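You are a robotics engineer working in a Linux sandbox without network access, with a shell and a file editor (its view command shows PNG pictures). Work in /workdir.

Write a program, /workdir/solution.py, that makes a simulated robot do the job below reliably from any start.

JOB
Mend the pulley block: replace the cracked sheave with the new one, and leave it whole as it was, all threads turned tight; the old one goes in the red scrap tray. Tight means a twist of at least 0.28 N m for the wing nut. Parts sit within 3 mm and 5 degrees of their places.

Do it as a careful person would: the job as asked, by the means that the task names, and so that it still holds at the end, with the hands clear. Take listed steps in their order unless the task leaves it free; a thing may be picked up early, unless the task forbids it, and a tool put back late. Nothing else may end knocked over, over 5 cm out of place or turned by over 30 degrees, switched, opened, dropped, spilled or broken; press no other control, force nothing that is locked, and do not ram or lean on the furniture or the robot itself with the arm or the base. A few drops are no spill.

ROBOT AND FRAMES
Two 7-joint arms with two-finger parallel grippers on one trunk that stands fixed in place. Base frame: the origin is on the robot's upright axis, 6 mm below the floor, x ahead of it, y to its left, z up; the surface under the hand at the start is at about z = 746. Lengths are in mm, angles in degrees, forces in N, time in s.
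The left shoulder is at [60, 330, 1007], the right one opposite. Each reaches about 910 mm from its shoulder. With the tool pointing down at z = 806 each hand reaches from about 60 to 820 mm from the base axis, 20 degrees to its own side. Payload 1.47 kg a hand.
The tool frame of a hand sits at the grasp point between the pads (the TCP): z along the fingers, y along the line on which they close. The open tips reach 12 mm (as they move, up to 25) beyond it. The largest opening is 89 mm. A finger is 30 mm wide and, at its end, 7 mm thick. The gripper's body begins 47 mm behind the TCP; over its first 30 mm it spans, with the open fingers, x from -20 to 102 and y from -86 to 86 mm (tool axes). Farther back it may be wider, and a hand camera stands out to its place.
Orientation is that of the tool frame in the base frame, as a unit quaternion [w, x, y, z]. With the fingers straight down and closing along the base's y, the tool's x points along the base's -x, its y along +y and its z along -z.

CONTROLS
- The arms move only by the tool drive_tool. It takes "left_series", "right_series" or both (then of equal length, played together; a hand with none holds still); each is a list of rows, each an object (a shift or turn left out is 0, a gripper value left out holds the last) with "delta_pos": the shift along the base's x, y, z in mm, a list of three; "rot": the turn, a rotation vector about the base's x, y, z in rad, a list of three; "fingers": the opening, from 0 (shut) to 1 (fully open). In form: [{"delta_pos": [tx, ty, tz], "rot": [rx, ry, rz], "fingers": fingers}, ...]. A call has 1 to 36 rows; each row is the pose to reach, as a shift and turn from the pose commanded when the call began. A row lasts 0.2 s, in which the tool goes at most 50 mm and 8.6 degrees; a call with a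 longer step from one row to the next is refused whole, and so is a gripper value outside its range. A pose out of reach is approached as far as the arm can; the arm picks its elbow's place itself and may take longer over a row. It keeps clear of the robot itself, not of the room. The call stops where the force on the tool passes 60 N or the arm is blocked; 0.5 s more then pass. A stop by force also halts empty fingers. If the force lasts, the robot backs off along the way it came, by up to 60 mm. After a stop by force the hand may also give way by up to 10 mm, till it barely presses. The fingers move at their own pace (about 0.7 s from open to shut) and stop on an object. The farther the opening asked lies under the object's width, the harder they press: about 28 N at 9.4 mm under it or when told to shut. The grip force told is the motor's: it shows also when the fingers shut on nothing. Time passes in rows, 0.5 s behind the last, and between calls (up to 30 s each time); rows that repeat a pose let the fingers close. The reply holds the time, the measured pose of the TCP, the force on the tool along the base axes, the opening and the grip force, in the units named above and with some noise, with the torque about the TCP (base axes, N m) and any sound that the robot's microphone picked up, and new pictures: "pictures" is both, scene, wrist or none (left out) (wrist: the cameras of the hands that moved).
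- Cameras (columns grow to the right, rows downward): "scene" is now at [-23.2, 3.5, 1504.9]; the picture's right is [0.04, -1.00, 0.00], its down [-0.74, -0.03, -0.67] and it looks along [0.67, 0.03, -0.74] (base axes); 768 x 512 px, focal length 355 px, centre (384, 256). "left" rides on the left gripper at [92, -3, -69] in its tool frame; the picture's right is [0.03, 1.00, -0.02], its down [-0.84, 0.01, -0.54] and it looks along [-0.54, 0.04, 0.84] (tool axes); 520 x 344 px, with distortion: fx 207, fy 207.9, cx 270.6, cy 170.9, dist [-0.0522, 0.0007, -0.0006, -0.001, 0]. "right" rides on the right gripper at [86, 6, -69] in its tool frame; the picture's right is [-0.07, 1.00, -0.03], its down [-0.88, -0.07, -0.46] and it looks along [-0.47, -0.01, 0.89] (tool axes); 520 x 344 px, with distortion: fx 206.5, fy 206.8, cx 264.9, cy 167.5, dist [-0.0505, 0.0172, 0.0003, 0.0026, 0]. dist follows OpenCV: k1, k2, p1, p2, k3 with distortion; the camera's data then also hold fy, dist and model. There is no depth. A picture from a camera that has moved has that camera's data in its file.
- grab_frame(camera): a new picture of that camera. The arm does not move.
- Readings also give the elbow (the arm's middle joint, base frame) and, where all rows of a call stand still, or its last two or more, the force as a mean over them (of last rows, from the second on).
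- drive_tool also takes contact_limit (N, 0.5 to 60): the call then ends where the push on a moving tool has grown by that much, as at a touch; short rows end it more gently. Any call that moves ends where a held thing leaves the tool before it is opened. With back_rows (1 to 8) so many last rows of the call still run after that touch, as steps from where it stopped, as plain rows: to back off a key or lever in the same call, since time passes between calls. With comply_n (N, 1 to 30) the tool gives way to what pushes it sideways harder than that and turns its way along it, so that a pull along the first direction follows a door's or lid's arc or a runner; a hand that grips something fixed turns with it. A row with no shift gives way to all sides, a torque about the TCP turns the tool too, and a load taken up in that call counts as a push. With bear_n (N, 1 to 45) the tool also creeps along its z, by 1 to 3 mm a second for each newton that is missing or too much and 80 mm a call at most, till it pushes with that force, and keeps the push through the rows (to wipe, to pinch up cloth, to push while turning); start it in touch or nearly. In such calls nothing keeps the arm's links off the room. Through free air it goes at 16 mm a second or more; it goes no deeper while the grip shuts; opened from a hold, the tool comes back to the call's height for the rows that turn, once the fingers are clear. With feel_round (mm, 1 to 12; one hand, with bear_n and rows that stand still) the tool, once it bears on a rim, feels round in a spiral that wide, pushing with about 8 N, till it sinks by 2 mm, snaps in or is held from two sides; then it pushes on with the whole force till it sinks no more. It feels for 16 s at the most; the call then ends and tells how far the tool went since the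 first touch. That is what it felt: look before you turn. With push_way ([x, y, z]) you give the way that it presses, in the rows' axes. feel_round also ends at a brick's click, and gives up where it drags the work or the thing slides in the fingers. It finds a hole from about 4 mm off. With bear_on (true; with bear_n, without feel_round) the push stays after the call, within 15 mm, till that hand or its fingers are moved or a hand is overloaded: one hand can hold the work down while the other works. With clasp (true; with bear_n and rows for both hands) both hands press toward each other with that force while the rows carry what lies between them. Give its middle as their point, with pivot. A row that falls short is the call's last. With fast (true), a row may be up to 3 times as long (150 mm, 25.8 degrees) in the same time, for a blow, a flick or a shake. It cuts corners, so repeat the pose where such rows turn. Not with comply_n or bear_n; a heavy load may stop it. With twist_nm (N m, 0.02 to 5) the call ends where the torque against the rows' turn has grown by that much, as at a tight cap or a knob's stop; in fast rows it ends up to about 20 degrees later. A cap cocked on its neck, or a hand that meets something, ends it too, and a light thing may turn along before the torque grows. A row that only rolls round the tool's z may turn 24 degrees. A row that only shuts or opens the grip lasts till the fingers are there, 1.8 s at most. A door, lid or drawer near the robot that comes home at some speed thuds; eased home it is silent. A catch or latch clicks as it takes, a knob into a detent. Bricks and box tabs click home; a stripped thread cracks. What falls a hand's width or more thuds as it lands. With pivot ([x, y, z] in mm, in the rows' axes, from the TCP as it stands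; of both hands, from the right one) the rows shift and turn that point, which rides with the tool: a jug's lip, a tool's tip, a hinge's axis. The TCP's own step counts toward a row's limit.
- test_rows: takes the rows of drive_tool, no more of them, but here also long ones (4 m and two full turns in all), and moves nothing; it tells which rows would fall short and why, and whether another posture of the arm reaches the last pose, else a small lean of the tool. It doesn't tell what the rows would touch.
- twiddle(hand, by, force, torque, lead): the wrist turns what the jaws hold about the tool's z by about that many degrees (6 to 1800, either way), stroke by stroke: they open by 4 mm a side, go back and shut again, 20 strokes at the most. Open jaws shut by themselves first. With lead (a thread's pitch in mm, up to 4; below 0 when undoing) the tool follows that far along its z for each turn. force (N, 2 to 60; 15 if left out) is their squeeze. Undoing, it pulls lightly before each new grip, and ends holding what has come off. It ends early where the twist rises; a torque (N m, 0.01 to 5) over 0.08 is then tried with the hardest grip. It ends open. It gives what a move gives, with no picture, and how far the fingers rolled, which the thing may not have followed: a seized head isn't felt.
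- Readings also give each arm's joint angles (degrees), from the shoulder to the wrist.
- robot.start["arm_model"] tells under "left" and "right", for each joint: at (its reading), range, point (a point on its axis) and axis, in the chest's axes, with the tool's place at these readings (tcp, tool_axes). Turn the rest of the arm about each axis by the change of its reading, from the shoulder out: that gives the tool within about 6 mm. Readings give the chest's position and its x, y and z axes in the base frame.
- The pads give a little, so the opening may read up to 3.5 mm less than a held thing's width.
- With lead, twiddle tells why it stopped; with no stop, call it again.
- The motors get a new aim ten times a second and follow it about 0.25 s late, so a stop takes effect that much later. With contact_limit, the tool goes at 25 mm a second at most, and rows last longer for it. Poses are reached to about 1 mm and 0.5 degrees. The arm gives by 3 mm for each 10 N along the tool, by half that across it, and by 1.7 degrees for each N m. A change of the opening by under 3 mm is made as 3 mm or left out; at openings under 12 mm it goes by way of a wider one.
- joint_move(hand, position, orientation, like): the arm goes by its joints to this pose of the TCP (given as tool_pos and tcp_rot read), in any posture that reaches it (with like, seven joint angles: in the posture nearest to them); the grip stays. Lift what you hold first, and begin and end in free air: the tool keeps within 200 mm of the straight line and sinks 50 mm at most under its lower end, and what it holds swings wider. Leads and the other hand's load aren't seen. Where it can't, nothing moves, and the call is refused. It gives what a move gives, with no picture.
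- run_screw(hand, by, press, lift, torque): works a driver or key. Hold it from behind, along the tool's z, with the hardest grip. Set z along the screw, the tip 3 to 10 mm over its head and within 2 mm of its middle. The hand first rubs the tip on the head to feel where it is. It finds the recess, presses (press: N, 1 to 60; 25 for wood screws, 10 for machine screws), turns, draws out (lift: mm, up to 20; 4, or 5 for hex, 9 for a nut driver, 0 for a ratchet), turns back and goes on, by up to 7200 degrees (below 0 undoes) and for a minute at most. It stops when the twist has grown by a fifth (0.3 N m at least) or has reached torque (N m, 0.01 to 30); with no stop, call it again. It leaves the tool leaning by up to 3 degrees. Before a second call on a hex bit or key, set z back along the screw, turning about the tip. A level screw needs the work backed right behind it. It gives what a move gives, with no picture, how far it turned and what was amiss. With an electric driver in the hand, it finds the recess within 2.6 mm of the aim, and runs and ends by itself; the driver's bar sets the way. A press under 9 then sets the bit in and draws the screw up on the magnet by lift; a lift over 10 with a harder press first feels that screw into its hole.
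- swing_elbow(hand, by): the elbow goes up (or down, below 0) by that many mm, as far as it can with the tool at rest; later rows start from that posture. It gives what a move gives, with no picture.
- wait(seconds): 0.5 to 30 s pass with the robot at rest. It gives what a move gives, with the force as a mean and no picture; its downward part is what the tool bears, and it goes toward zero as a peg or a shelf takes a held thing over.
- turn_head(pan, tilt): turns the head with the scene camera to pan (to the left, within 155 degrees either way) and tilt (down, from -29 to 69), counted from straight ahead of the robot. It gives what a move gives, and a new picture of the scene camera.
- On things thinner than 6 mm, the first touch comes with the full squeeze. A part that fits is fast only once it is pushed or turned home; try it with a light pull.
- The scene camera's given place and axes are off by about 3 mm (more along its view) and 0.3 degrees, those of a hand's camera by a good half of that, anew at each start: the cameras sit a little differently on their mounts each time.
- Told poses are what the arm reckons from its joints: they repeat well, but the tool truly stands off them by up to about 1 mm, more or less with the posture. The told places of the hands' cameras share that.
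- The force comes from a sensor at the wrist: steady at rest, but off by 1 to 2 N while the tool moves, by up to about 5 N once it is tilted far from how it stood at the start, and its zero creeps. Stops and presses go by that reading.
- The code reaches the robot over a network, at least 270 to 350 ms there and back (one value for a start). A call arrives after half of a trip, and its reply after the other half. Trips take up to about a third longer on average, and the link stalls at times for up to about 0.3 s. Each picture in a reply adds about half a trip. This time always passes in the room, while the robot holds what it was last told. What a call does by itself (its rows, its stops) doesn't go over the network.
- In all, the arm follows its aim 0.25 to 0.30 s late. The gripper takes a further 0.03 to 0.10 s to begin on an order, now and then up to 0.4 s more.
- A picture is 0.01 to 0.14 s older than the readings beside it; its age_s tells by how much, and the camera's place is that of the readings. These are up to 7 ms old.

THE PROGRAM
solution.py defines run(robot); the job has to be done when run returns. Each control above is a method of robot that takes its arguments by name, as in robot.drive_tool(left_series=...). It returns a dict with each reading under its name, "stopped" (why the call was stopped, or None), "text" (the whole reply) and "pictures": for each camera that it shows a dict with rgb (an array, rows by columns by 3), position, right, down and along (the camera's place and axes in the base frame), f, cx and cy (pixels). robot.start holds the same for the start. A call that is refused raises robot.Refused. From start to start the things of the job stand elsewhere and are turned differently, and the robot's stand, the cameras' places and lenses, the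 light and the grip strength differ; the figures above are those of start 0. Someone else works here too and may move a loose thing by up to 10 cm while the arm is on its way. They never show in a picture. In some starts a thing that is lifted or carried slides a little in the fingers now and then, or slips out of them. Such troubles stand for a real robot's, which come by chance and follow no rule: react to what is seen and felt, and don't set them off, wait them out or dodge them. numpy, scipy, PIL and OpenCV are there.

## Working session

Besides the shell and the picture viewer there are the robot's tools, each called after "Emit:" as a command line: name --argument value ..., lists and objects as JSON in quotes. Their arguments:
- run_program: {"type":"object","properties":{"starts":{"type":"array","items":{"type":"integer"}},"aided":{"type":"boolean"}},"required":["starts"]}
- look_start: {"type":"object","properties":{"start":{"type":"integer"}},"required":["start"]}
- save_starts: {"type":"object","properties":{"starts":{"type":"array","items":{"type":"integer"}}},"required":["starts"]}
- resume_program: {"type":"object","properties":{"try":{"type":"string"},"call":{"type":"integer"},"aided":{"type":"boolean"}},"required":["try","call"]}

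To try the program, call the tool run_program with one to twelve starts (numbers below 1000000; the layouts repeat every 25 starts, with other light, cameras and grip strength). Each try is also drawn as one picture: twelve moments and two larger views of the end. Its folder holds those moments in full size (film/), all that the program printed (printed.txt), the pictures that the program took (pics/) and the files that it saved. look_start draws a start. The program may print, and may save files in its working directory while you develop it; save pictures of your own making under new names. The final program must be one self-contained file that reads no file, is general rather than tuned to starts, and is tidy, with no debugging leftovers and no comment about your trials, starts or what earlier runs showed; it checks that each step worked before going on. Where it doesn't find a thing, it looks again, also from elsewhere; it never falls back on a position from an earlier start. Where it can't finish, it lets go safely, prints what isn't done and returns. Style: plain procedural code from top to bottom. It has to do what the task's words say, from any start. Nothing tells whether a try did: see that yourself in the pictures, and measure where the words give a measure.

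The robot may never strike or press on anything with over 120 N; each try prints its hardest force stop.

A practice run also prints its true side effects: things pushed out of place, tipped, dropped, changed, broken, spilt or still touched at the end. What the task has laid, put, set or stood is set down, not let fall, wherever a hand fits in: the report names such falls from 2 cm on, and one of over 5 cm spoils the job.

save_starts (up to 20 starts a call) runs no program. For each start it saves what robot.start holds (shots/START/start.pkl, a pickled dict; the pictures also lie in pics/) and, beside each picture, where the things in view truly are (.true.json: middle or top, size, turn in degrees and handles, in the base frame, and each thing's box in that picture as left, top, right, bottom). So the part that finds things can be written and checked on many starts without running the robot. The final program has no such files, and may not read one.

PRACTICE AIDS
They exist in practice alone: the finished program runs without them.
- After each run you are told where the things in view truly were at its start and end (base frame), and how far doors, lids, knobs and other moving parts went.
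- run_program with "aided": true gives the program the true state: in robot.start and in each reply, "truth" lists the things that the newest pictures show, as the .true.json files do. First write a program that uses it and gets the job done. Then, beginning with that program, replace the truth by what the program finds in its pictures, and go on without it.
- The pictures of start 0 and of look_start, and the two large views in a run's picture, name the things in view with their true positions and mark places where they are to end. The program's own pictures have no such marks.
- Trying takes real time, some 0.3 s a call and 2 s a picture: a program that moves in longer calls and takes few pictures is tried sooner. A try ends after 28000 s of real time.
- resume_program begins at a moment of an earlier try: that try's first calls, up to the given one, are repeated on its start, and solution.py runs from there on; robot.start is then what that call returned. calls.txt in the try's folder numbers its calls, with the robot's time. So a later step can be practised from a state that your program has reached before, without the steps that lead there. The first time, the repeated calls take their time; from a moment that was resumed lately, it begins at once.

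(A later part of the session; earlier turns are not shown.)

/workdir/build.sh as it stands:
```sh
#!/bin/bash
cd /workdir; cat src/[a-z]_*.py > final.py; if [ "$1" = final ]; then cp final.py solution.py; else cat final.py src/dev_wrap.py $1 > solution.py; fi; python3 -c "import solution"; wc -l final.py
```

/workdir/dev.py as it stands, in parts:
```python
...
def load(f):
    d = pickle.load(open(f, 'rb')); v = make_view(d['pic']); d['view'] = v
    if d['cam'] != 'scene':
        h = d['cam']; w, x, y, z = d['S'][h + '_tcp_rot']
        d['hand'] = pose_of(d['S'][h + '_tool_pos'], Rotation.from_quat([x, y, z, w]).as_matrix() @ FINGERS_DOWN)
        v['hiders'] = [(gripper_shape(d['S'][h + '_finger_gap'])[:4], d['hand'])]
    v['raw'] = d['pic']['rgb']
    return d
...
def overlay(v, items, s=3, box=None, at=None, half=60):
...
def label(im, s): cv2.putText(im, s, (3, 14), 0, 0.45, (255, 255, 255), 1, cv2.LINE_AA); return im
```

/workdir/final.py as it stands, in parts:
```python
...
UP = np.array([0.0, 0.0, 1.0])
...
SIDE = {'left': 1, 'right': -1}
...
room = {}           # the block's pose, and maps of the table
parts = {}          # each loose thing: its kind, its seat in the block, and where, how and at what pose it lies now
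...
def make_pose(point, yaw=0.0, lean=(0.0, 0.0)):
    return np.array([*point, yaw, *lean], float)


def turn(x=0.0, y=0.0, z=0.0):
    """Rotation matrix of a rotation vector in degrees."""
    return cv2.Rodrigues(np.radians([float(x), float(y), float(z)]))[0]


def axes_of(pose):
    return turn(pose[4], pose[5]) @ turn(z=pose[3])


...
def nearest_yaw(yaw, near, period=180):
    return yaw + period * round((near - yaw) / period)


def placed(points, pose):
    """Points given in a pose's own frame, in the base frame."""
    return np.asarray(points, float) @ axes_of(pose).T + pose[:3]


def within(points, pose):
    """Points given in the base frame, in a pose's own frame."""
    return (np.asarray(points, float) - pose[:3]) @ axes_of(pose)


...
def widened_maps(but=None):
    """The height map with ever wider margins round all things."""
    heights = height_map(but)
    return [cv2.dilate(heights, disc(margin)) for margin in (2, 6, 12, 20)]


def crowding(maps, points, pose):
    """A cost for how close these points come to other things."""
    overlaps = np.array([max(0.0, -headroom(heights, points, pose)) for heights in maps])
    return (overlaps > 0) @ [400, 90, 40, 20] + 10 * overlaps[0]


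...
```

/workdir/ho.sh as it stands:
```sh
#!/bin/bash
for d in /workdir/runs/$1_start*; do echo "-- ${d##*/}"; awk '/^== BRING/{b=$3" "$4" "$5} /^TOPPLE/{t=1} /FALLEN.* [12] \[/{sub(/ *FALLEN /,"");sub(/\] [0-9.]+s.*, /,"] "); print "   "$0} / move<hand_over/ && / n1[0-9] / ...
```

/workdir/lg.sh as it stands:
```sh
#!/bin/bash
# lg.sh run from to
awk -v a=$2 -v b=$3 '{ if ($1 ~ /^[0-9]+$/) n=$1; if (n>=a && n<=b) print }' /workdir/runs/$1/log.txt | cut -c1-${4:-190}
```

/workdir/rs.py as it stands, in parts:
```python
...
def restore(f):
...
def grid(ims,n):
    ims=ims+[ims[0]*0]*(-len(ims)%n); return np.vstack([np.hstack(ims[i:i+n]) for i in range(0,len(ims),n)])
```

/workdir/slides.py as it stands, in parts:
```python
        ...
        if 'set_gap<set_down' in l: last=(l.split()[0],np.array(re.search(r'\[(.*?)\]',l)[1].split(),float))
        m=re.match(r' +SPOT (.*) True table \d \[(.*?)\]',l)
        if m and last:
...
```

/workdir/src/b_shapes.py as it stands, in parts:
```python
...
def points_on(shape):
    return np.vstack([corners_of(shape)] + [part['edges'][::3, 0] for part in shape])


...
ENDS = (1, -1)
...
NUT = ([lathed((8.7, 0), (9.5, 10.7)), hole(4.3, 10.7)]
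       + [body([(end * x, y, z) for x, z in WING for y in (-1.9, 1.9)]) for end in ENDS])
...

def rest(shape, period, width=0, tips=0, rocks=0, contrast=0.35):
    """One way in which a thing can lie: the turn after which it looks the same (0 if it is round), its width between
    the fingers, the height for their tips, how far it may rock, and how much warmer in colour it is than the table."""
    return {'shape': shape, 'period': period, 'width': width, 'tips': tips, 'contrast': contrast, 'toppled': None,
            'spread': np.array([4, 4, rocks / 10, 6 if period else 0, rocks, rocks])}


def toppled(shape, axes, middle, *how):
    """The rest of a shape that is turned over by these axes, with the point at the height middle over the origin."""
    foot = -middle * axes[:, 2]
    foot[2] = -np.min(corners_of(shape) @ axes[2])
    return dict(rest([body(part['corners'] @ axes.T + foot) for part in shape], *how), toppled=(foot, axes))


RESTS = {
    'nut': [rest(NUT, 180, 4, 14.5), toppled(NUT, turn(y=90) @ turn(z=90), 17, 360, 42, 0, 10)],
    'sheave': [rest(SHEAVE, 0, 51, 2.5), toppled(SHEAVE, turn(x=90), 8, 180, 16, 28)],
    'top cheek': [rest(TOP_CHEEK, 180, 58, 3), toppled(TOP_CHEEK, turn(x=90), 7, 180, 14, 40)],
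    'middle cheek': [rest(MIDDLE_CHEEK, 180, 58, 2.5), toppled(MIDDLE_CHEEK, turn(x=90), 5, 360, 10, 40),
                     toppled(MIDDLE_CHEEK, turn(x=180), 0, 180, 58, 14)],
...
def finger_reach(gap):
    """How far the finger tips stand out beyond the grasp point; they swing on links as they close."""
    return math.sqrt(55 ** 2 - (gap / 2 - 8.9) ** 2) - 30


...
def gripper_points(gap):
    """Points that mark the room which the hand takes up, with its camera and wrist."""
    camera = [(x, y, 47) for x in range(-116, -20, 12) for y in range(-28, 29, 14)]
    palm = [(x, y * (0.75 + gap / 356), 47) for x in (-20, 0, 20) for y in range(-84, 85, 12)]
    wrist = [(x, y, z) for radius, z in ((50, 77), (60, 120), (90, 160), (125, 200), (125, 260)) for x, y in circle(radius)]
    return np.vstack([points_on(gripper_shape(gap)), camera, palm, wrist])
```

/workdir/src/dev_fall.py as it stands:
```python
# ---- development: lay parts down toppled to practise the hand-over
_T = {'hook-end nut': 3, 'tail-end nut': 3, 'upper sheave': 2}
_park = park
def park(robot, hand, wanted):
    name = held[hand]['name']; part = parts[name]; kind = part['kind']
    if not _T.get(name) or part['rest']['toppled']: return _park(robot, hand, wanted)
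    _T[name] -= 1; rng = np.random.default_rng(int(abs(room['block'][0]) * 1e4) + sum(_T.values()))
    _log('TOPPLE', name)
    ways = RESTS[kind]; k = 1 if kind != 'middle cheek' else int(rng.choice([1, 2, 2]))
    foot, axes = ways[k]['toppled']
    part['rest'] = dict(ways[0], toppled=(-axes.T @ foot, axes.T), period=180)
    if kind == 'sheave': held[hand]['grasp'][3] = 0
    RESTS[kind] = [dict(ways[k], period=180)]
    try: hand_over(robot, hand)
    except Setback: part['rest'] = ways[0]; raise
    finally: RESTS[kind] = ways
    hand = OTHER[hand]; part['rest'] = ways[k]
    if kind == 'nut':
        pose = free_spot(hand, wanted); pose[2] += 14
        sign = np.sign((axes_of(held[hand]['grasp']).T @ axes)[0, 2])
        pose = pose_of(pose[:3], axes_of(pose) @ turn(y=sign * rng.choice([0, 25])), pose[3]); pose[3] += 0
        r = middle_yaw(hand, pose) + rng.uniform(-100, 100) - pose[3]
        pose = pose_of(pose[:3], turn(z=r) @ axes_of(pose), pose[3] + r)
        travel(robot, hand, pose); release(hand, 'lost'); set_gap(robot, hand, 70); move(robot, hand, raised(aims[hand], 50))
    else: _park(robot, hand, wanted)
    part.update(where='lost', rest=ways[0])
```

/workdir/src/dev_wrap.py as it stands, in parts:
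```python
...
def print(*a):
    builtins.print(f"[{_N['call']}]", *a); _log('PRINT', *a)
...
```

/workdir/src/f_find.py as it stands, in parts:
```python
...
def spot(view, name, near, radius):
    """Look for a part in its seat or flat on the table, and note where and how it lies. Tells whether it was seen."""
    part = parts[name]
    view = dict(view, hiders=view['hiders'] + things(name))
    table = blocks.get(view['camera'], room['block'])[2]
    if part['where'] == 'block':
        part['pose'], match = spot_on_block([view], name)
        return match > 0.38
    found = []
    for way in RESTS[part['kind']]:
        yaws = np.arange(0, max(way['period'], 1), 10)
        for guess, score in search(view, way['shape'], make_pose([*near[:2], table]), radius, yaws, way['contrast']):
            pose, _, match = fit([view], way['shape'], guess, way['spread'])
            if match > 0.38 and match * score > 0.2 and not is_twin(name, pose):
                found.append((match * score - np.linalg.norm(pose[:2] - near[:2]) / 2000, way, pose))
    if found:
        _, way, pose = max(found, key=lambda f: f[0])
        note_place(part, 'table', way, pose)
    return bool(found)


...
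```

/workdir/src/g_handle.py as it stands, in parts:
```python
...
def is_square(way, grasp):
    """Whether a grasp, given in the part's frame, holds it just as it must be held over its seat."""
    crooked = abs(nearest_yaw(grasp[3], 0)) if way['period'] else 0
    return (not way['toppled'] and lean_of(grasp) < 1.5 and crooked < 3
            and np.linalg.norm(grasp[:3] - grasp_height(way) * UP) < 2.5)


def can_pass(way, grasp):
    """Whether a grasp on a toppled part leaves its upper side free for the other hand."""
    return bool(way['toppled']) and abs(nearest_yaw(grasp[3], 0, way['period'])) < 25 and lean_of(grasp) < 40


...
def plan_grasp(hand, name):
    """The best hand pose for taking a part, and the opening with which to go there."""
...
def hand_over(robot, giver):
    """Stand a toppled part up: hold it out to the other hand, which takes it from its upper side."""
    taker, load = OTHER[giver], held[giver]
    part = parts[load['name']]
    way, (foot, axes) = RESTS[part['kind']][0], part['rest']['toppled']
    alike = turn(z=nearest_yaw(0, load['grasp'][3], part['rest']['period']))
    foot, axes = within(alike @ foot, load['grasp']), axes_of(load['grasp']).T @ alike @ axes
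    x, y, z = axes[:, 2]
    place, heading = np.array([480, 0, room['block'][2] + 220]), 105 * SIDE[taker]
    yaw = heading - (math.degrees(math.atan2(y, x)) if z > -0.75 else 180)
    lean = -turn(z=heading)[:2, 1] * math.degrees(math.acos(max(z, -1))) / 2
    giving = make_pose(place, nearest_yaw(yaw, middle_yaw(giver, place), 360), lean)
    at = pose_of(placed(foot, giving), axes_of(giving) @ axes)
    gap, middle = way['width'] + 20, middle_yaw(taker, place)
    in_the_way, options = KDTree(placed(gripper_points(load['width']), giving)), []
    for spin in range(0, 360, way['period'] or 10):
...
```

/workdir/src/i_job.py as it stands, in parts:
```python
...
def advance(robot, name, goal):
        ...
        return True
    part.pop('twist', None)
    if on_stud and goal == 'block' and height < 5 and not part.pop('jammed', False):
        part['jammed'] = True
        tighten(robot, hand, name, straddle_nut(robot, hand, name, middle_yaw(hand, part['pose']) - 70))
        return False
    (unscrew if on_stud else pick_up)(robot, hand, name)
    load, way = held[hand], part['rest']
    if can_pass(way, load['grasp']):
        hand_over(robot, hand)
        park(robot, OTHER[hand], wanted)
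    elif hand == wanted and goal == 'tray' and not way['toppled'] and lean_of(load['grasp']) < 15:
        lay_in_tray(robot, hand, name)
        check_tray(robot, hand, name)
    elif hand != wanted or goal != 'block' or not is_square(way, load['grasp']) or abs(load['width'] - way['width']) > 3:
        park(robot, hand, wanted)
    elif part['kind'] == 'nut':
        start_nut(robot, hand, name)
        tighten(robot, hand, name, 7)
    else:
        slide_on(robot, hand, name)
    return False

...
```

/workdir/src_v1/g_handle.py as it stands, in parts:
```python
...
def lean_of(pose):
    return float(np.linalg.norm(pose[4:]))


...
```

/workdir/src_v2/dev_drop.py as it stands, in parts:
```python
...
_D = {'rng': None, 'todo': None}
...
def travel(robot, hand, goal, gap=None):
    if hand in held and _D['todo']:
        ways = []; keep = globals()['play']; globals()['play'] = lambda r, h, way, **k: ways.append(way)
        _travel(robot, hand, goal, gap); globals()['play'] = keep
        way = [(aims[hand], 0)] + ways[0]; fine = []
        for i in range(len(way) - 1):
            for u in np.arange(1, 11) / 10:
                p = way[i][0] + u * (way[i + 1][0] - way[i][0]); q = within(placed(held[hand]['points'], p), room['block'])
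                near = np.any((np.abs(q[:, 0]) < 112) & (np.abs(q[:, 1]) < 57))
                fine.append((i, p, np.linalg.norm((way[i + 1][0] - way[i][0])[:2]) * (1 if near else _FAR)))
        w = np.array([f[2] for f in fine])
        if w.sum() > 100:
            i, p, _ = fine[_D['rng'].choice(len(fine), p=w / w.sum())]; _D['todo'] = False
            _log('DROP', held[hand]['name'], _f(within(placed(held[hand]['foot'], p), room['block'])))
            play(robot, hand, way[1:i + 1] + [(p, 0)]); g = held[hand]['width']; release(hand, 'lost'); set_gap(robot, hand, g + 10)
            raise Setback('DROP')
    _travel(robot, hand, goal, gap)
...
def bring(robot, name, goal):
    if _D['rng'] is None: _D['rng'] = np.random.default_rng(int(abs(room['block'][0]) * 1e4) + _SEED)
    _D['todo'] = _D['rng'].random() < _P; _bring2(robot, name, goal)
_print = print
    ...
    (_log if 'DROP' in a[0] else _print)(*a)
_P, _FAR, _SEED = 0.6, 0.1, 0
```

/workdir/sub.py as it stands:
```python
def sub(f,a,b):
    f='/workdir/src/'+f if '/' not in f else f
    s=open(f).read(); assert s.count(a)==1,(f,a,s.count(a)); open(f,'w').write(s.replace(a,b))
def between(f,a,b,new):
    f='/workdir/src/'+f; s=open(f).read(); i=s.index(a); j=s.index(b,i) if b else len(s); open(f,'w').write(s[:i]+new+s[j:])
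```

Emit:
run_program --starts '[2,4,9,10]' --aided true

```text
start 2: the program ran to its end; ended at 1766 s after 598 calls; force stops 0; side effects: none; picture: runs/016_start2/film.png
truly, at the start (base frame, mm): new sheave middle [629.0, -264.0, 757.0], turned 12.0 degrees; middle cheek middle [674.0, -76.0, 807.0], turned -89.0 degrees; sheave middle [674.0, -76.0, 811.0], turned -89.0 degrees; top cheek middle [674.0, -76.0, 828.0], turned -89.0 degrees; wing nut middle [673.0, -19.0, 847.0], turned -89.0 degrees; wing nut middle [674.0, -133.0, 847.0], turned -89.0 degrees; cracked sheave middle [674.0, -76.0, 783.0], turned -89.0 degrees; red scrap tray inside top [633.0, 179.0, 752.0], turned -100.0 degrees; red scrap tray middle [633.0, 179.0, 764.0], turned -100.0 degrees; hook cheek middle [673.0, -37.0, 804.0], turned -89.0 degrees
truly, at the end (base frame, mm): new sheave middle [674.0, -75.0, 783.0], turned 1.0 degrees; middle cheek middle [674.0, -76.0, 807.0], turned -91.0 degrees; sheave middle [673.0, -75.0, 811.0], turned -3.0 degrees; top cheek middle [674.0, -76.0, 828.0], turned -91.0 degrees; wing nut middle [674.0, -19.0, 847.0], turned 111.0 degrees; wing nut middle [674.0, -133.0, 847.0], turned 101.0 degrees; cracked sheave middle [632.0, 180.0, 761.0], turned -6.0 degrees; red scrap tray inside top [633.0, 179.0, 752.0], turned -100.0 degrees
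[73] hook-end nut to the table: the fingers did not close on it
[228] upper sheave to the table: the other hand did not get hold of it
[234] upper sheave to the table: the other hand did not get hold of it
[348] tail-end nut to the block: the other hand did not get hold of it
[365] tail-end nut to the block: the other hand did not get hold of it
[412] tail-end nut to the block: the other hand did not get hold of it
[597] The block is mended, its nuts are tight at 0.43 and 0.43 N m, and the cracked sheave is in the scrap tray.

start 4: the program ran to its end; ended at 1821 s after 617 calls; force stops 0; side effects: none; picture: runs/016_start4/film.png
truly, at the start (base frame, mm): new sheave middle [546.0, -435.0, 751.0], turned -75.0 degrees; middle cheek middle [634.0, -52.0, 801.0], turned -90.0 degrees; sheave middle [634.0, -52.0, 805.0], turned -90.0 degrees; top cheek middle [634.0, -52.0, 822.0], turned -90.0 degrees; wing nut middle [634.0, 5.0, 841.0], turned -90.0 degrees; wing nut middle [634.0, -109.0, 841.0], turned -90.0 degrees; cracked sheave middle [634.0, -52.0, 777.0], turned -90.0 degrees; red scrap tray inside top [736.0, 248.0, 747.0], turned -134.0 degrees; hook cheek middle [634.0, -14.0, 798.0], turned -90.0 degrees
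truly, at the end (base frame, mm): new sheave middle [634.0, -52.0, 777.0], turned -76.0 degrees; middle cheek middle [635.0, -52.0, 801.0], turned -91.0 degrees; sheave middle [633.0, -53.0, 805.0], turned -9.0 degrees; top cheek middle [635.0, -53.0, 822.0], turned -91.0 degrees; wing nut middle [635.0, 5.0, 841.0], turned -178.0 degrees; wing nut middle [633.0, -109.0, 841.0], turned 96.0 degrees; cracked sheave middle [735.0, 246.0, 755.0], turned -49.0 degrees; red scrap tray inside top [736.0, 248.0, 747.0], turned -134.0 degrees; red scrap tray middle [736.0, 248.0, 758.0], turned -134.0 degrees
[166] upper sheave to the table: the other hand did not get hold of it
[172] upper sheave to the table: the other hand did not get hold of it
[348] tail-end nut to the block: the other hand did not get hold of it
[365] tail-end nut to the block: the other hand did not get hold of it
[535] hook-end nut to the block: the other hand did not get hold of it
[616] The block is mended, its nuts are tight at 0.42 and 0.47 N m, and the cracked sheave is in the scrap tray.

start 9: the program ran to its end; ended at 1547 s after 520 calls; force stops 0; side effects: none; picture: runs/016_start9/film.png
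truly, at the start (base frame, mm): new sheave middle [709.0, -213.0, 747.0], turned 152.0 degrees; middle cheek middle [675.0, 13.0, 797.0], turned -92.0 degrees; sheave middle [675.0, 13.0, 801.0], turned -92.0 degrees; top cheek middle [675.0, 13.0, 818.0], turned -92.0 degrees; wing nut middle [678.0, 70.0, 837.0], turned -92.0 degrees; wing nut middle [673.0, -44.0, 837.0], turned -92.0 degrees; cracked sheave middle [675.0, 13.0, 773.0], turned -92.0 degrees; red scrap tray inside top [656.0, 275.0, 743.0], turned -108.0 degrees; red scrap tray middle [656.0, 275.0, 754.0], turned -108.0 degrees; hook cheek middle [677.0, 51.0, 794.0], turned -92.0 degrees
truly, at the end (base frame, mm): new sheave middle [675.0, 13.0, 773.0], turned 147.0 degrees; middle cheek middle [675.0, 13.0, 797.0], turned -94.0 degrees; sheave middle [676.0, 13.0, 801.0], turned -21.0 degrees; top cheek middle [675.0, 13.0, 818.0], turned -93.0 degrees; wing nut middle [679.0, 70.0, 837.0], turned -165.0 degrees; wing nut middle [672.0, -43.0, 837.0], turned 105.0 degrees; cracked sheave middle [657.0, 276.0, 751.0], turned -27.0 degrees; red scrap tray inside top [656.0, 275.0, 743.0], turned -108.0 degrees; red scrap tray middle [656.0, 275.0, 754.0], turned -108.0 degrees
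[225] upper sheave to the table: the other hand did not get hold of it
[231] upper sheave to the table: the other hand did not get hold of it
[456] hook-end nut to the block: it slipped out of the fingers
[519] The block is mended, its nuts are tight at 0.49 and 0.52 N m, and the cracked sheave is in the scrap tray.

start 10: the program ran to its end; ended at 1643 s after 577 calls; force stops 0; side effects: none; picture: runs/016_start10/film.png
truly, at the start (base frame, mm): new sheave middle [540.0, -217.0, 757.0], turned -83.0 degrees; middle cheek middle [688.0, -182.0, 807.0], turned -92.0 degrees; sheave middle [688.0, -182.0, 811.0], turned -92.0 degrees; top cheek middle [688.0, -182.0, 828.0], turned -92.0 degrees; wing nut middle [690.0, -125.0, 847.0], turned -92.0 degrees; wing nut middle [685.0, -239.0, 847.0], turned -92.0 degrees; cracked sheave middle [688.0, -182.0, 783.0], turned -92.0 degrees; red scrap tray inside top [654.0, 126.0, 753.0], turned -79.0 degrees; red scrap tray middle [654.0, 126.0, 764.0], turned -79.0 degrees; hook cheek middle [689.0, -144.0, 804.0], turned -92.0 degrees
truly, at the end (base frame, mm): new sheave middle [688.0, -182.0, 783.0], turned -82.0 degrees; middle cheek middle [687.0, -182.0, 807.0], turned 88.0 degrees; sheave middle [687.0, -182.0, 811.0], turned -26.0 degrees; top cheek middle [688.0, -183.0, 828.0], turned -92.0 degrees; wing nut middle [690.0, -125.0, 847.0], turned -76.0 degrees; wing nut middle [685.0, -239.0, 847.0], turned 93.0 degrees; cracked sheave middle [653.0, 126.0, 761.0], turned 9.0 degrees; red scrap tray inside top [654.0, 126.0, 753.0], turned -79.0 degrees
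[154] upper sheave to the table: the other hand did not get hold of it
[160] upper sheave to the table: the other hand did not get hold of it
[174] middle cheek to the table: it slipped out of the fingers
[243] middle cheek to the block: it slipped out of the fingers
[323] tail-end nut to the block: it slipped out of the fingers
[437] hook-end nut to the block: the other hand did not get hold of it
[438] hook-end nut to the block: it slipped out of the fingers
[500] hook-end nut to the block: the other hand did not get hold of it
[512] hook-end nut to the block: it slipped out of the fingers
[576] The block is mended, its nuts are tight at 0.43 and 0.48 N m, and the cracked sheave is in the scrap tray.
```

```bash
cd /workdir && ./ho.sh 016 | grep -v "fake)" | sed -E 's/ True table//; s/ F\[.*//; s/-end nut//' | paste -sd'|' | sed 's/  */ /g; s/|--/\n--/g'; f(){ ./lg.sh $1 $2 $3 215 | sed -E 's/ Tz-?[0-9.]+//; s/stopped in row/row/; s/ J\[.*//'; }; f 016_start2 337 345 | grep -v weigh; f 016_start4 337 345 | grep -v weigh; f 016_start4 161 163; grep -A1 -E "^(174|243|18[0-9]|25[0-9]) " runs/016_start10/log.txt | grep -E "^(174|243)|FALLEN|pick_up n1 " | cut -c1-150;  grep -E "FALLEN middle" runs/016_start10/log.txt
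```

```text
-- 016_start10| hook 1 [542.6 -92.7 745.7 47.0 -19.6 14.4] 118)| tail 1 [443.9 -158.4 750.2 189.2 17.2 3.8] 90)| middle cheek 2 [505.9 -124.6 749.9 -53.1 -0.4 0.5] 180)|237 middle cheek block g58.1/28| tail 1 [445.4 -158.1 750.5 -172.6 19.1 -2.2] 90)| hook 1 [537.6 -198.8 746.5 156.9 -11.3 -24.2] 118)|404 hook block g4.0/26| hook 1 [542.2 -160.8 750.3 -144.9 -16.7 -12.4] 90)|434 hook block TOUCH g39.6/0| hook 1 [448.6 -105.7 749.5 -255.5 -3.2 0.8] 90)|467 hook block g4.0/26| hook 1 [545.6 -162.7 749.4 -204.4 -19.3 5.7] 90)|497 hook block TOUCH g39.6/0
-- 016_start2| hook 1 [519.9 -75.7 748.0 98.6 -4.8 0.4] 90)| hook 1 [541.1 -177.2 746.7 106.2 -26.2 -7.7] 118)|91 hook table g4.1/26| hook 1 [521.2 -81.2 748.7 -57.6 1.1 0.5] 90)| tail 1 [517.9 20.5 748.3 184.1 -2.4 -0.8] 90)|177 tail table g4.3/26| tail 1 [515.8 33.1 749.6 -244.4 6.8 -19.0] 90)|345 tail block TOUCH g40.5/0|362 tail block TOUCH g40.5/0|379 tail block g4.1/26| tail 1 [519.8 14.5 748.5 -127.3 11.8 12.8] 90)|409 tail block TOUCH g39.6/0|426 tail block g4.1/26|501 hook block g4.3/26| hook 1 [530.9 -87.0 746.4 -26.7 2.3 14.1] 118)|531 hook block g4.3/26
-- 016_start4| hook 1 [504.2 -17.7 741.9 -93.7 3.7 -1.0] 90)| tail 1 [486.7 -114.6 743.6 205.9 0.1 -0.7] 90)|285 tail block g4.1/26| tail 1 [484.5 -112.2 742.2 -106.1 6.4 -3.2] 90)|315 tail block g4.1/26| tail 1 [485.9 -121.5 743.1 -170.6 17.6 3.2] 90)|345 tail block TOUCH g39.2/0|362 tail block TOUCH g40.0/0|379 tail block g4.1/26|470 hook block g4.1/26| hook 1 [476.8 -49.9 740.8 113.4 -30.6 -9.7] 118)|501 hook block g4.3/26| hook 1 [479.8 -58.3 744.5 46.9 -14.4 -13.6] 90)|532 hook block TOUCH g39.7/0|549 hook block g4.1/26
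-- 016_start9| hook 1 [518.8 15.2 734.7 -130.8 20.4 -16.5] 118)|85 hook table g4.4/26| hook 1 [541.0 3.2 738.7 56.9 -1.1 2.7] 90)| tail 1 [511.2 96.5 736.4 206.5 13.3 -22.0] 118)|173 tail table g4.4/26| tail 1 [539.6 90.7 738.1 -70.8 -1.4 0.5] 90)|341 tail block g4.0/26| tail 1 [549.3 93.6 734.7 -24.2 8.8 25.8] 118)|372 tail block g4.4/26|451 hook block g4.0/26
337 r travel<pick_up n2 [508.6 28.4 825.1 -239.1 3.4 -2.6] g65.9/0 F[0.1 0.0 -0.1]
338 r move<pick_up n10 [510.3 31.4 775.5 -239.1 3.6 -2.5] g65.9/0 F[0.2 -0.1 -0.1]
339 r move<set_gap<pick_up n1 [512.7 33.0 782.6 -239.4 3.4 -2.8] g30.4/27 F[-0.5 -0.2 1.2] row 1 (right hand): the held thing left the tool
340 r move<set_gap n1 [513.2 33.2 782.6 -239.4 3.5 -2.5] g30.4/26 F[-2.6 -1.5 11.0]
343 r travel<hand_over n10 [480.3 0.3 968.9 -255.1 42.6 11.4] g30.0/26 F[-0.1 -0.2 -0.6]
344 l travel<hand_over n26 [461.0 66.4 1015.0 190.9 -42.7 -11.4] g24.4/0 F[0.2 -1.5 -1.9]
345 l move<hand_over n12 [469.4 35.9 983.5 190.8 -42.7 -11.4] g24.4/0 F[-0.5 -1.3 -0.8] row 11 (left hand): TOUCH (hand on the other arm)
337 PIC right look<locate
   SPOT tail-end nut True table 1 [485.1 -123.9 742.8 -163.4 7.8 2.1] 0.4s ('wing nut', [491.0, -123.0], 737.0, 99.0, 90)
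338 r travel<pick_up n3 [476.0 -131.8 821.0 -163.8 7.2 -10.5] g65.9/0 F[0.2 0.1 -0.3]
339 r move<pick_up n10 [485.3 -125.8 771.8 -163.8 7.2 -10.3] g65.9/0 F[0.2 0.0 0.2]
340 r move<set_gap<pick_up n1 [486.5 -124.2 777.5 -163.6 6.9 -11.1] g29.2/25 F[-1.0 0.8 10.4]
343 r travel<hand_over n15 [480.1 0.3 963.1 -254.7 37.4 10.4] g29.2/25 F[0.7 0.2 -0.7]
344 l travel<hand_over n26 [461.5 63.5 1013.1 191.1 -37.7 -9.9] g23.5/0 F[0.1 0.0 0.8]
345 l move<hand_over n12 [469.4 36.6 978.5 191.1 -37.8 -9.9] g23.5/0 F[-0.1 1.0 1.0] row 11 (left hand): TOUCH (hand on the other arm)
161 r travel<hand_over<park n17 [479.6 -0.1 963.1 15.3 43.3 11.6] g50.0/28 F[0.7 0.0 -1.1]
162 l travel<hand_over<park n26 [461.1 72.0 1011.8 194.9 -43.7 -11.4] g36.5/0 F[-0.1 -0.1 0.2]
163 l move<hand_over<park n12 [466.8 52.9 992.6 194.9 -43.8 -11.4] g36.5/0 F[-0.1 0.0 0.2] row 8 (left hand): TOUCH (hand on the other arm)
174 r travel<park<park n21 [632.1 -88.6 865.1 -92.8 0.1 0.1] g11.6/3 F[-0.3 0.5 0.4] Tz0.00 stopped in row 7 (right hand): the held thing left the too
189 r move<set_gap<pick_up n1 [687.3 -183.2 800.6 -92.5 0.0 0.2] g50.2/28 F[0.3 0.3 0.3] Tz0.01
243 l travel<park<park n13 [512.6 38.8 837.2 104.6 -27.1 -6.9] g0.0/22 F[0.5 0.8 -0.4] Tz-0.03 stopped in row 9 (left hand): the held thing left the t
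257 r move<set_gap<pick_up n1 [500.0 33.9 773.3 -74.2 0.1 0.1] g58.1/28 F[0.0 -0.1 0.4] Tz-0.02
   FALLEN middle cheek True table 2 [505.9 -124.6 749.9 -53.1 -0.4 0.5] 11.1s ('middle cheek', [507.0, -123.0, 763.0], -53.0, 180)
   FALLEN middle cheek True table 0 [499.4 34.3 749.4 105.9 0.0 0.1] 10.2s ('middle cheek', [500.0, 35.0, 763.0], 106.0, 0)
```

```bash
cd /workdir && grep -h "set_gap<pick_up n1" runs/016_*/log.txt | grep -oE " g[0-9.]+" | sort | uniq -c | awk '{printf "%s:%s ",$2,$1}'; cat > /tmp/e3.py <<'EOF'
import sys; sys.path.insert(0,'/workdir')
from sub import sub, between
between('b_shapes.py','def rest(','def toppled(','''def rest(shape, period, width=0, tips=0, contrast=0.35):
    """One way in which a thing can lie: the turn after which it looks the same (0 if it is round), its width between
    the fingers, the height for their tips, and how much warmer in colour it is than the table."""
    return {'shape': shape, 'period': period, 'width': width, 'tips': tips, 'contrast': contrast, 'toppled': None}


''')
sub('b_shapes.py',"    'nut': [rest(NUT, 180, 4, 14.5), toppled(NUT, turn(y=90) @ turn(z=90), 17, 360, 42, 0, 10)],\n",
"""    'nut': [rest(NUT, 180, 4, 14.5)] + [toppled(NUT, turn(y=tilt) @ turn(z=roll), 17, 360, 42, 0)
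                                        for tilt, roll in ((90, 70), (90, 110), (118, 90))],
""")
sub('f_find.py',"guess, way['spread'])","guess, [4, 4, 0, 6 if way['period'] else 0, 0, 0])")
sub('g_handle.py','''    alike = turn(z=nearest_yaw(0, load['grasp'][3], part['rest']['period']))
    foot, axes = within(alike @ foot, load['grasp']), axes_of(load['grasp']).T @ alike @ axes
''','''    foot, axes = within(foot, load['grasp']), axes_of(load['grasp']).T @ axes
''')
sub('i_job.py',"    if can_pass(way, load['grasp']):","    well_held = abs(load['width'] - way['width']) < 3.5\n    if well_held and can_pass(way, load['grasp']):")
sub('i_job.py',"not is_square(way, load['grasp']) or abs(load['width'] - way['width']) > 3:","not (well_held and is_square(way, load['grasp'])):")
sub('dev_fall.py',"held[hand]['grasp'][3] = 0","held[hand]['grasp'][3] = -90 * SIDE[hand]")
sub('dev_fall.py',"    foot, axes = ways[k]['toppled']\n","    way = ways[k] if kind != 'nut' else toppled(NUT, turn(y=90) @ turn(z=90), 17, 360, 42, 0); foot, axes = way['toppled']\n")
sub('dev_fall.py',"[dict(ways[k], period=180)]","[dict(way, period=180)]")
EOF
python3 /tmp/e3.py && cat > /tmp/t1.py <<'EOF'
exec(open('/workdir/rs.py').read())
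ims=[]
for f in sorted(glob.glob('/workdir/runs/016_*/log.txt')):
    for l in open(f):
        if ' PIC ' in l: n=int(l.split()[0])
        m=re.match(r' +SPOT (.* nut) True table 1 .*, (-?[\d.]+), (\d+)\)',l)
        if m and len(ims)<24:
            d,v=restore(f'{os.path.dirname(f)}/p{n:03d}.pkl'); p=parts[m[1]]
            ok=spot(v,m[1],p['pose'],130); k=[w is p['rest'] for w in RESTS['nut']].index(True)
            g,gap=plan_grasp(d['cam'],m[1])
            print(f"{k}/{m[3]} dyaw{nearest_yaw(p['pose'][3]-90-float(m[2]),0):.0f} g{nearest_yaw(g[3]-p['pose'][3],0,360):.0f} l{lean_of(g):.0f}",end=' | ')
            ims.append(label(overlay(v,[(p['rest']['shape'],p['pose'])],s=2,at=p['pose'][:3]+8*UP,half=42),f'{k} {m[3]}'))
cv2.imwrite('/workdir/mine/nutside.png',grid(ims,6))
EOF
python3 /tmp/t1.py
```

```text
g0.0:1 g18.2:1 g29.0:1 g29.2:1 g29.5:2 g30.0:2 g30.4:1 g4.0:5 g4.1:4 g41.9:2 g43.5:9 g43.6:3 g43.9:2 g44.0:7 g50.0:2 g50.2:2 g50.4:8 g50.5:2 g50.8:1 g51.5:2 g51.6:1 g52.0:1 g52.1:1 g58.0:6 g58.1:9 g58.4:2 3/118 dyaw1 g-180 l0 | 1/90 dyaw0 g0 l0 | 1/90 dyaw-6 g0 l0 | 1/90 dyaw-1 g180 l0 | 1/90 dyaw0 g0 l0 | 2/90 dyaw1 g0 l0 | 3/90 dyaw0 g180 l0 | 2/90 dyaw4 g0 l25 | 2/90 dyaw-2 g0 l25 | 2/90 dyaw-0 g0 l0 | 2/90 dyaw5 g0 l0 | 1/90 dyaw0 g0 l0 | 1/90 dyaw0 g0 l0 | 1/90 dyaw-0 g0 l0 | 1/90 dyaw-4 g0 l0 | 1/90 dyaw-0 g0 l0 | 1/90 dyaw-4 g-0 l0 | 2/90 dyaw5 g0 l0 | 3/118 dyaw0 g0 l0 | 3/90 dyaw-0 g180 l0 | 1/90 dyaw-4 g0 l12 | 2/90 dyaw3 g0 l25 | 1/90 dyaw-6 g0 l0 | 1/90 dyaw0 g0 l12 | 
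```

View /workdir/mine/nutside.png

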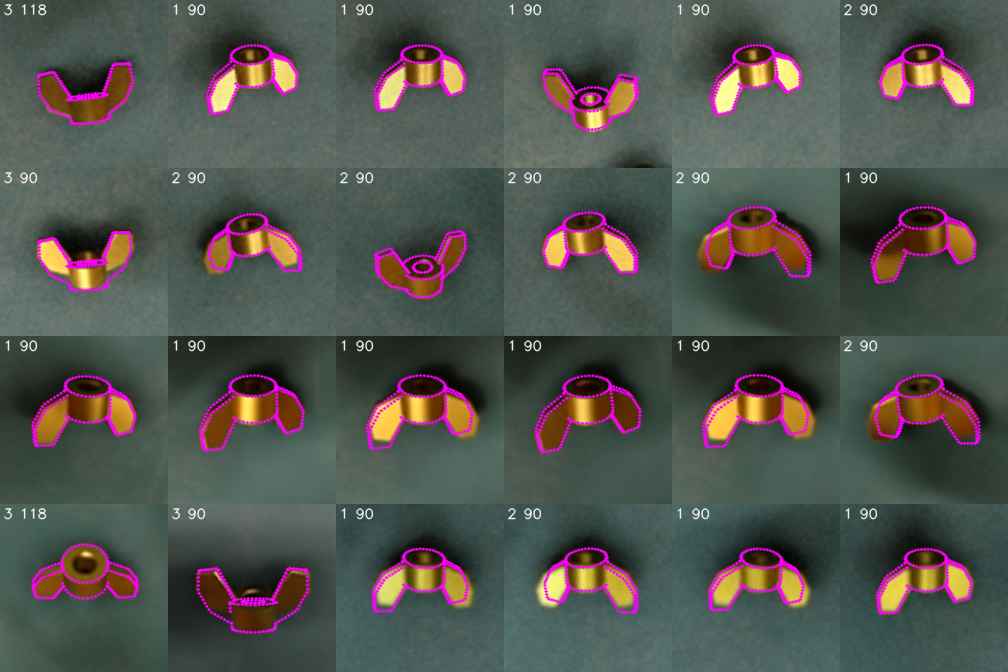

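```bash
cd /workdir && cat > /tmp/t2.py <<'EOF'
exec(open('/workdir/rs.py').read())
i=0
for f in sorted(glob.glob('/workdir/runs/016_*/log.txt')):
    for l in open(f):
        if ' PIC ' in l: n=int(l.split()[0])
        m=re.match(r' +SPOT (.* nut) True table 1 .*, (-?[\d.]+), (\d+)\)',l)
        if m:
            i+=1
            if i not in (8,9,21,22,24): continue
            d,v=restore(f'{os.path.dirname(f)}/p{n:03d}.pkl'); p=parts[m[1]]
            ok=spot(v,m[1],p['pose'],130); g,gap=plan_grasp(d['cam'],m[1])
            pts=within(placed(points_on(p['rest']['shape']),p['pose']),g)+finger_reach(42)*UP
            bite=[pts[(abs(pts[:,0])<15)&(s*pts[:,1]>17),2].max() for s in ENDS]
            maps=widened_maps(m[1]); v0=make_pose(p['pose'][:3]+23.8*UP,g[3])
            print(f[-17:-8],n,within(g[:3],p['pose']),g[4:],gap,np.array(bite),crowding(maps,gripper_points(gap),g),crowding(maps,gripper_points(gap),v0),len(p['failed']),round(p['pose'][2]-room['block'][2],1))
EOF
python3 /tmp/t2.py
```

```text
6_start10 459 [ 3.21 -0.   28.32] [-10.48 -22.7 ] 64 [16.02  3.19] 0.0 698.0211883897607 0 0.0
6_start10 489 [ 3.21 -0.   28.32] [-11.13 -22.38] 64 [16.02  3.19] 0.0 698.0211883897607 0 0.0
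16_start4 137 [ 1.4  -0.   26.69] [  4.51 -11.12] 64 [ 3.79 16.64] 0.0 702.0000000000005 0 0.0
16_start4 277 [ 3.21 -0.   28.32] [ 12.23 -21.8 ] 64 [16.02  3.19] 0.0 693.6991715868953 0 0.0
16_start4 337 [ 1.4   0.   26.69] [  1.93 -11.84] 64 [ 3.79 16.64] 0.0 150.0 0 0.0
```

```bash
cd /workdir && python3 - <<'EOF'
from sub import sub
sub('dev_fall.py',"{'hook-end nut': 3, 'tail-end nut': 3, 'upper sheave': 2}","{'hook-end nut': 1, 'tail-end nut': 1, 'upper sheave': 1}")
sub('dev_fall.py',"turn(y=sign * rng.choice([0, 25]))","turn(x=rng.choice([-12, 12]))")
sub('dev_drop.py',"if hand in held and _D['todo']:","if hand in held and _D['todo'] and lean_of(goal) < 30:")
sub('dev_drop.py',"_D['todo'] = _D['rng'].random() < _P;","_D['todo'] = _D['rng'].random() < (_P * 2 if 'cheek' in name else _P);")
sub('dev_drop.py',"0.6, 0.1, 0","0.35, 0.1, 1")
EOF
./build.sh "src/dev_fall.py src/dev_drop.py"
```

```text
1400 final.py
```

Emit:
run_program --starts '[1,3,6,8,12,13]' --aided true

```text
start 1: the program ran to its end; ended at 1397 s after 480 calls; force stops 0; side effects: none; picture: runs/017_start1/film.png
truly, at the start (base frame, mm): new sheave middle [611.0, -74.0, 755.0], turned 33.0 degrees; middle cheek middle [712.0, 80.0, 805.0], turned -81.0 degrees; sheave middle [712.0, 80.0, 809.0], turned -81.0 degrees; top cheek middle [712.0, 80.0, 826.0], turned -81.0 degrees; wing nut middle [703.0, 137.0, 845.0], turned -81.0 degrees; wing nut middle [721.0, 24.0, 845.0], turned -81.0 degrees; cracked sheave middle [712.0, 80.0, 781.0], turned -81.0 degrees; red scrap tray inside top [676.0, 379.0, 751.0], turned -55.0 degrees
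truly, at the end (base frame, mm): 
[479] The block is mended, its nuts are tight at 0.41 and 0.40 N m, and the cracked sheave is in the scrap tray.

start 3: the program ran to its end; ended at 1464 s after 493 calls; force stops 0; side effects: none; picture: runs/017_start3/film.png
truly, at the start (base frame, mm): new sheave middle [824.0, -205.0, 740.0], turned 158.0 degrees; middle cheek middle [696.0, -83.0, 790.0], turned -85.0 degrees; sheave middle [696.0, -83.0, 794.0], turned -85.0 degrees; top cheek middle [696.0, -83.0, 811.0], turned -85.0 degrees; wing nut middle [691.0, -26.0, 830.0], turned -85.0 degrees; wing nut middle [701.0, -140.0, 830.0], turned -85.0 degrees; cracked sheave middle [696.0, -83.0, 766.0], turned -85.0 degrees; red scrap tray inside top [775.0, 229.0, 735.0], turned -82.0 degrees; hook cheek middle [693.0, -45.0, 787.0], turned -85.0 degrees
truly, at the end (base frame, mm): new sheave middle [695.0, -83.0, 766.0], turned 150.0 degrees; middle cheek middle [696.0, -83.0, 790.0], turned -85.0 degrees; sheave middle [696.0, -83.0, 794.0], turned 130.0 degrees; top cheek middle [695.0, -83.0, 811.0], turned -85.0 degrees; wing nut middle [690.0, -27.0, 830.0], turned 110.0 degrees; wing nut middle [701.0, -140.0, 830.0], turned -81.0 degrees; cracked sheave middle [774.0, 229.0, 744.0], turned -113.0 degrees; red scrap tray inside top [775.0, 229.0, 735.0], turned -82.0 degrees
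[492] The block is mended, its nuts are tight at 0.40 and 0.44 N m, and the cracked sheave is in the scrap tray.

start 6: the program ran to its end; ended at 1585 s after 542 calls; force stops 0; side effects: none; picture: runs/017_start6/film.png
truly, at the start (base frame, mm): new sheave middle [707.0, -281.0, 742.0], turned -81.0 degrees; middle cheek middle [711.0, -89.0, 792.0], turned -98.0 degrees; sheave middle [711.0, -89.0, 796.0], turned -98.0 degrees; top cheek middle [711.0, -89.0, 813.0], turned -98.0 degrees; wing nut middle [719.0, -33.0, 832.0], turned -98.0 degrees; wing nut middle [704.0, -146.0, 832.0], turned -98.0 degrees; cracked sheave middle [711.0, -89.0, 768.0], turned -98.0 degrees; red scrap tray inside top [716.0, 218.0, 738.0], turned -87.0 degrees; hook cheek middle [716.0, -51.0, 789.0], turned -98.0 degrees
truly, at the end (base frame, mm): new sheave middle [711.0, -90.0, 768.0], turned -149.0 degrees; middle cheek middle [712.0, -90.0, 792.0], turned -98.0 degrees; sheave middle [711.0, -90.0, 796.0], turned -102.0 degrees; top cheek middle [711.0, -90.0, 813.0], turned -98.0 degrees; wing nut middle [720.0, -34.0, 832.0], turned 104.0 degrees; wing nut middle [703.0, -146.0, 832.0], turned 103.0 degrees; cracked sheave middle [709.0, 220.0, 746.0], turned 5.0 degrees; red scrap tray inside top [716.0, 218.0, 738.0], turned -87.0 degrees; red scrap tray middle [716.0, 218.0, 749.0], turned -87.0 degrees
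[233] new sheave to the block: it slipped out of the fingers
[541] The block is mended, its nuts are tight at 0.50 and 0.42 N m, and the cracked sheave is in the scrap tray.

start 8: the program ran to its end; ended at 1327 s after 467 calls; force stops 0; side effects: none; picture: runs/017_start8/film.png
truly, at the start (base frame, mm): new sheave middle [759.0, -238.0, 744.0], turned 20.0 degrees; middle cheek middle [690.0, -109.0, 794.0], turned -94.0 degrees; sheave middle [690.0, -109.0, 798.0], turned -94.0 degrees; top cheek middle [690.0, -109.0, 815.0], turned -94.0 degrees; wing nut middle [694.0, -52.0, 834.0], turned -94.0 degrees; wing nut middle [685.0, -165.0, 834.0], turned -94.0 degrees; cracked sheave middle [690.0, -109.0, 770.0], turned -94.0 degrees; red scrap tray inside top [767.0, 153.0, 740.0], turned -104.0 degrees; hook cheek middle [693.0, -70.0, 791.0], turned -94.0 degrees
truly, at the end (base frame, mm): new sheave middle [690.0, -108.0, 770.0], turned 135.0 degrees; middle cheek middle [689.0, -109.0, 794.0], turned -95.0 degrees; sheave middle [690.0, -108.0, 798.0], turned -119.0 degrees; top cheek middle [689.0, -109.0, 815.0], turned -95.0 degrees; wing nut middle [694.0, -52.0, 834.0], turned 109.0 degrees; wing nut middle [684.0, -166.0, 834.0], turned 90.0 degrees; cracked sheave middle [764.0, 150.0, 748.0], turned -160.0 degrees; red scrap tray inside top [767.0, 153.0, 740.0], turned -104.0 degrees
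[466] The block is mended, its nuts are tight at 0.41 and 0.62 N m, and the cracked sheave is in the scrap tray.

start 12: the program ran to its end; ended at 762 s after 260 calls; force stops 0; side effects: none; picture: runs/017_start12/film.png
truly, at the start (base frame, mm): new sheave middle [641.0, -318.0, 757.0], turned 176.0 degrees; middle cheek middle [681.0, 26.0, 807.0], turned -86.0 degrees; sheave middle [681.0, 26.0, 811.0], turned -86.0 degrees; top cheek middle [681.0, 26.0, 828.0], turned -86.0 degrees; wing nut middle [677.0, 83.0, 847.0], turned -86.0 degrees; wing nut middle [685.0, -31.0, 847.0], turned -86.0 degrees; cracked sheave middle [681.0, 26.0, 783.0], turned -86.0 degrees; red scrap tray inside top [858.0, 265.0, 753.0], turned -105.0 degrees; hook cheek middle [678.0, 64.0, 804.0], turned -86.0 degrees
truly, at the end (base frame, mm): new sheave middle [641.0, -318.0, 757.0], turned 176.0 degrees; middle cheek middle [402.0, -23.0, 763.0], turned 41.0 degrees; sheave middle [481.0, 217.0, 774.0], turned 17.0 degrees; top cheek middle [555.0, 27.0, 756.0], turned -80.0 degrees; wing nut middle [321.0, -14.0, 758.0], turned -71.0 degrees; wing nut middle [540.0, -80.0, 761.0], turned -163.0 degrees; cracked sheave middle [681.0, 26.0, 783.0], turned -87.0 degrees; red scrap tray inside top [858.0, 265.0, 753.0], turned -105.0 degrees; hook cheek middle [679.0, 64.0, 804.0], turned -86.0 degrees
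[239] middle cheek to the table: the right arm fell short
[241] middle cheek to the table: the right arm fell short
[243] middle cheek to the table: the right arm fell short
[245] middle cheek to the table: the right arm fell short
[246] middle cheek to the table: the right arm fell short
[247] middle cheek to the table: the right arm fell short
[248] middle cheek to the table: the right arm fell short
[249] middle cheek to the table: the right arm fell short
[250] middle cheek to the table: the right arm fell short
[251] middle cheek to the table: the right arm fell short
[252] middle cheek to the table: the right arm fell short
[253] middle cheek to the table: the right arm fell short
[253] The block is not mended; gave up on: middle cheek to the table. hook-end nut: table, tail-end nut: table, lower sheave: block, middle cheek: table, upper sheave: table, top cheek: table, new sheave: table
[254] drawing the hands clear: the right arm fell short
[257] drawing the hands clear: the right arm fell short
[258] drawing the hands clear: the right arm fell short
[259] drawing the hands clear: the right arm fell short
[260] drawing the hands clear: the right arm fell short
[260] The hands are not clear; gave up on: drawing the hands clear.

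start 13: the program ran to its end; ended at 1475 s after 495 calls; force stops 0; side effects: none; picture: runs/017_start13/film.png
truly, at the start (base frame, mm): new sheave middle [647.0, -246.0, 751.0], turned 152.0 degrees; middle cheek middle [708.0, 73.0, 801.0], turned -84.0 degrees; sheave middle [708.0, 73.0, 805.0], turned -84.0 degrees; top cheek middle [708.0, 73.0, 822.0], turned -84.0 degrees; wing nut middle [701.0, 130.0, 841.0], turned -84.0 degrees; wing nut middle [714.0, 17.0, 841.0], turned -84.0 degrees; cracked sheave middle [708.0, 73.0, 777.0], turned -84.0 degrees; red scrap tray inside top [615.0, 318.0, 747.0], turned -79.0 degrees; red scrap tray middle [615.0, 318.0, 758.0], turned -79.0 degrees
truly, at the end (base frame, mm): new sheave middle [708.0, 74.0, 777.0], turned 156.0 degrees; middle cheek middle [708.0, 74.0, 801.0], turned 95.0 degrees; sheave middle [708.0, 74.0, 805.0], turned -73.0 degrees; top cheek middle [708.0, 75.0, 822.0], turned -84.0 degrees; wing nut middle [702.0, 131.0, 841.0], turned 21.0 degrees; wing nut middle [714.0, 17.0, 841.0], turned -165.0 degrees; cracked sheave middle [616.0, 320.0, 755.0], turned 7.0 degrees; red scrap tray inside top [615.0, 318.0, 747.0], turned -79.0 degrees; red scrap tray middle [615.0, 318.0, 758.0], turned -79.0 degrees
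[219] new sheave to the block: it came down on something else
[494] The block is mended, its nuts are tight at 0.56 and 0.42 N m, and the cracked sheave is in the scrap tray.
```

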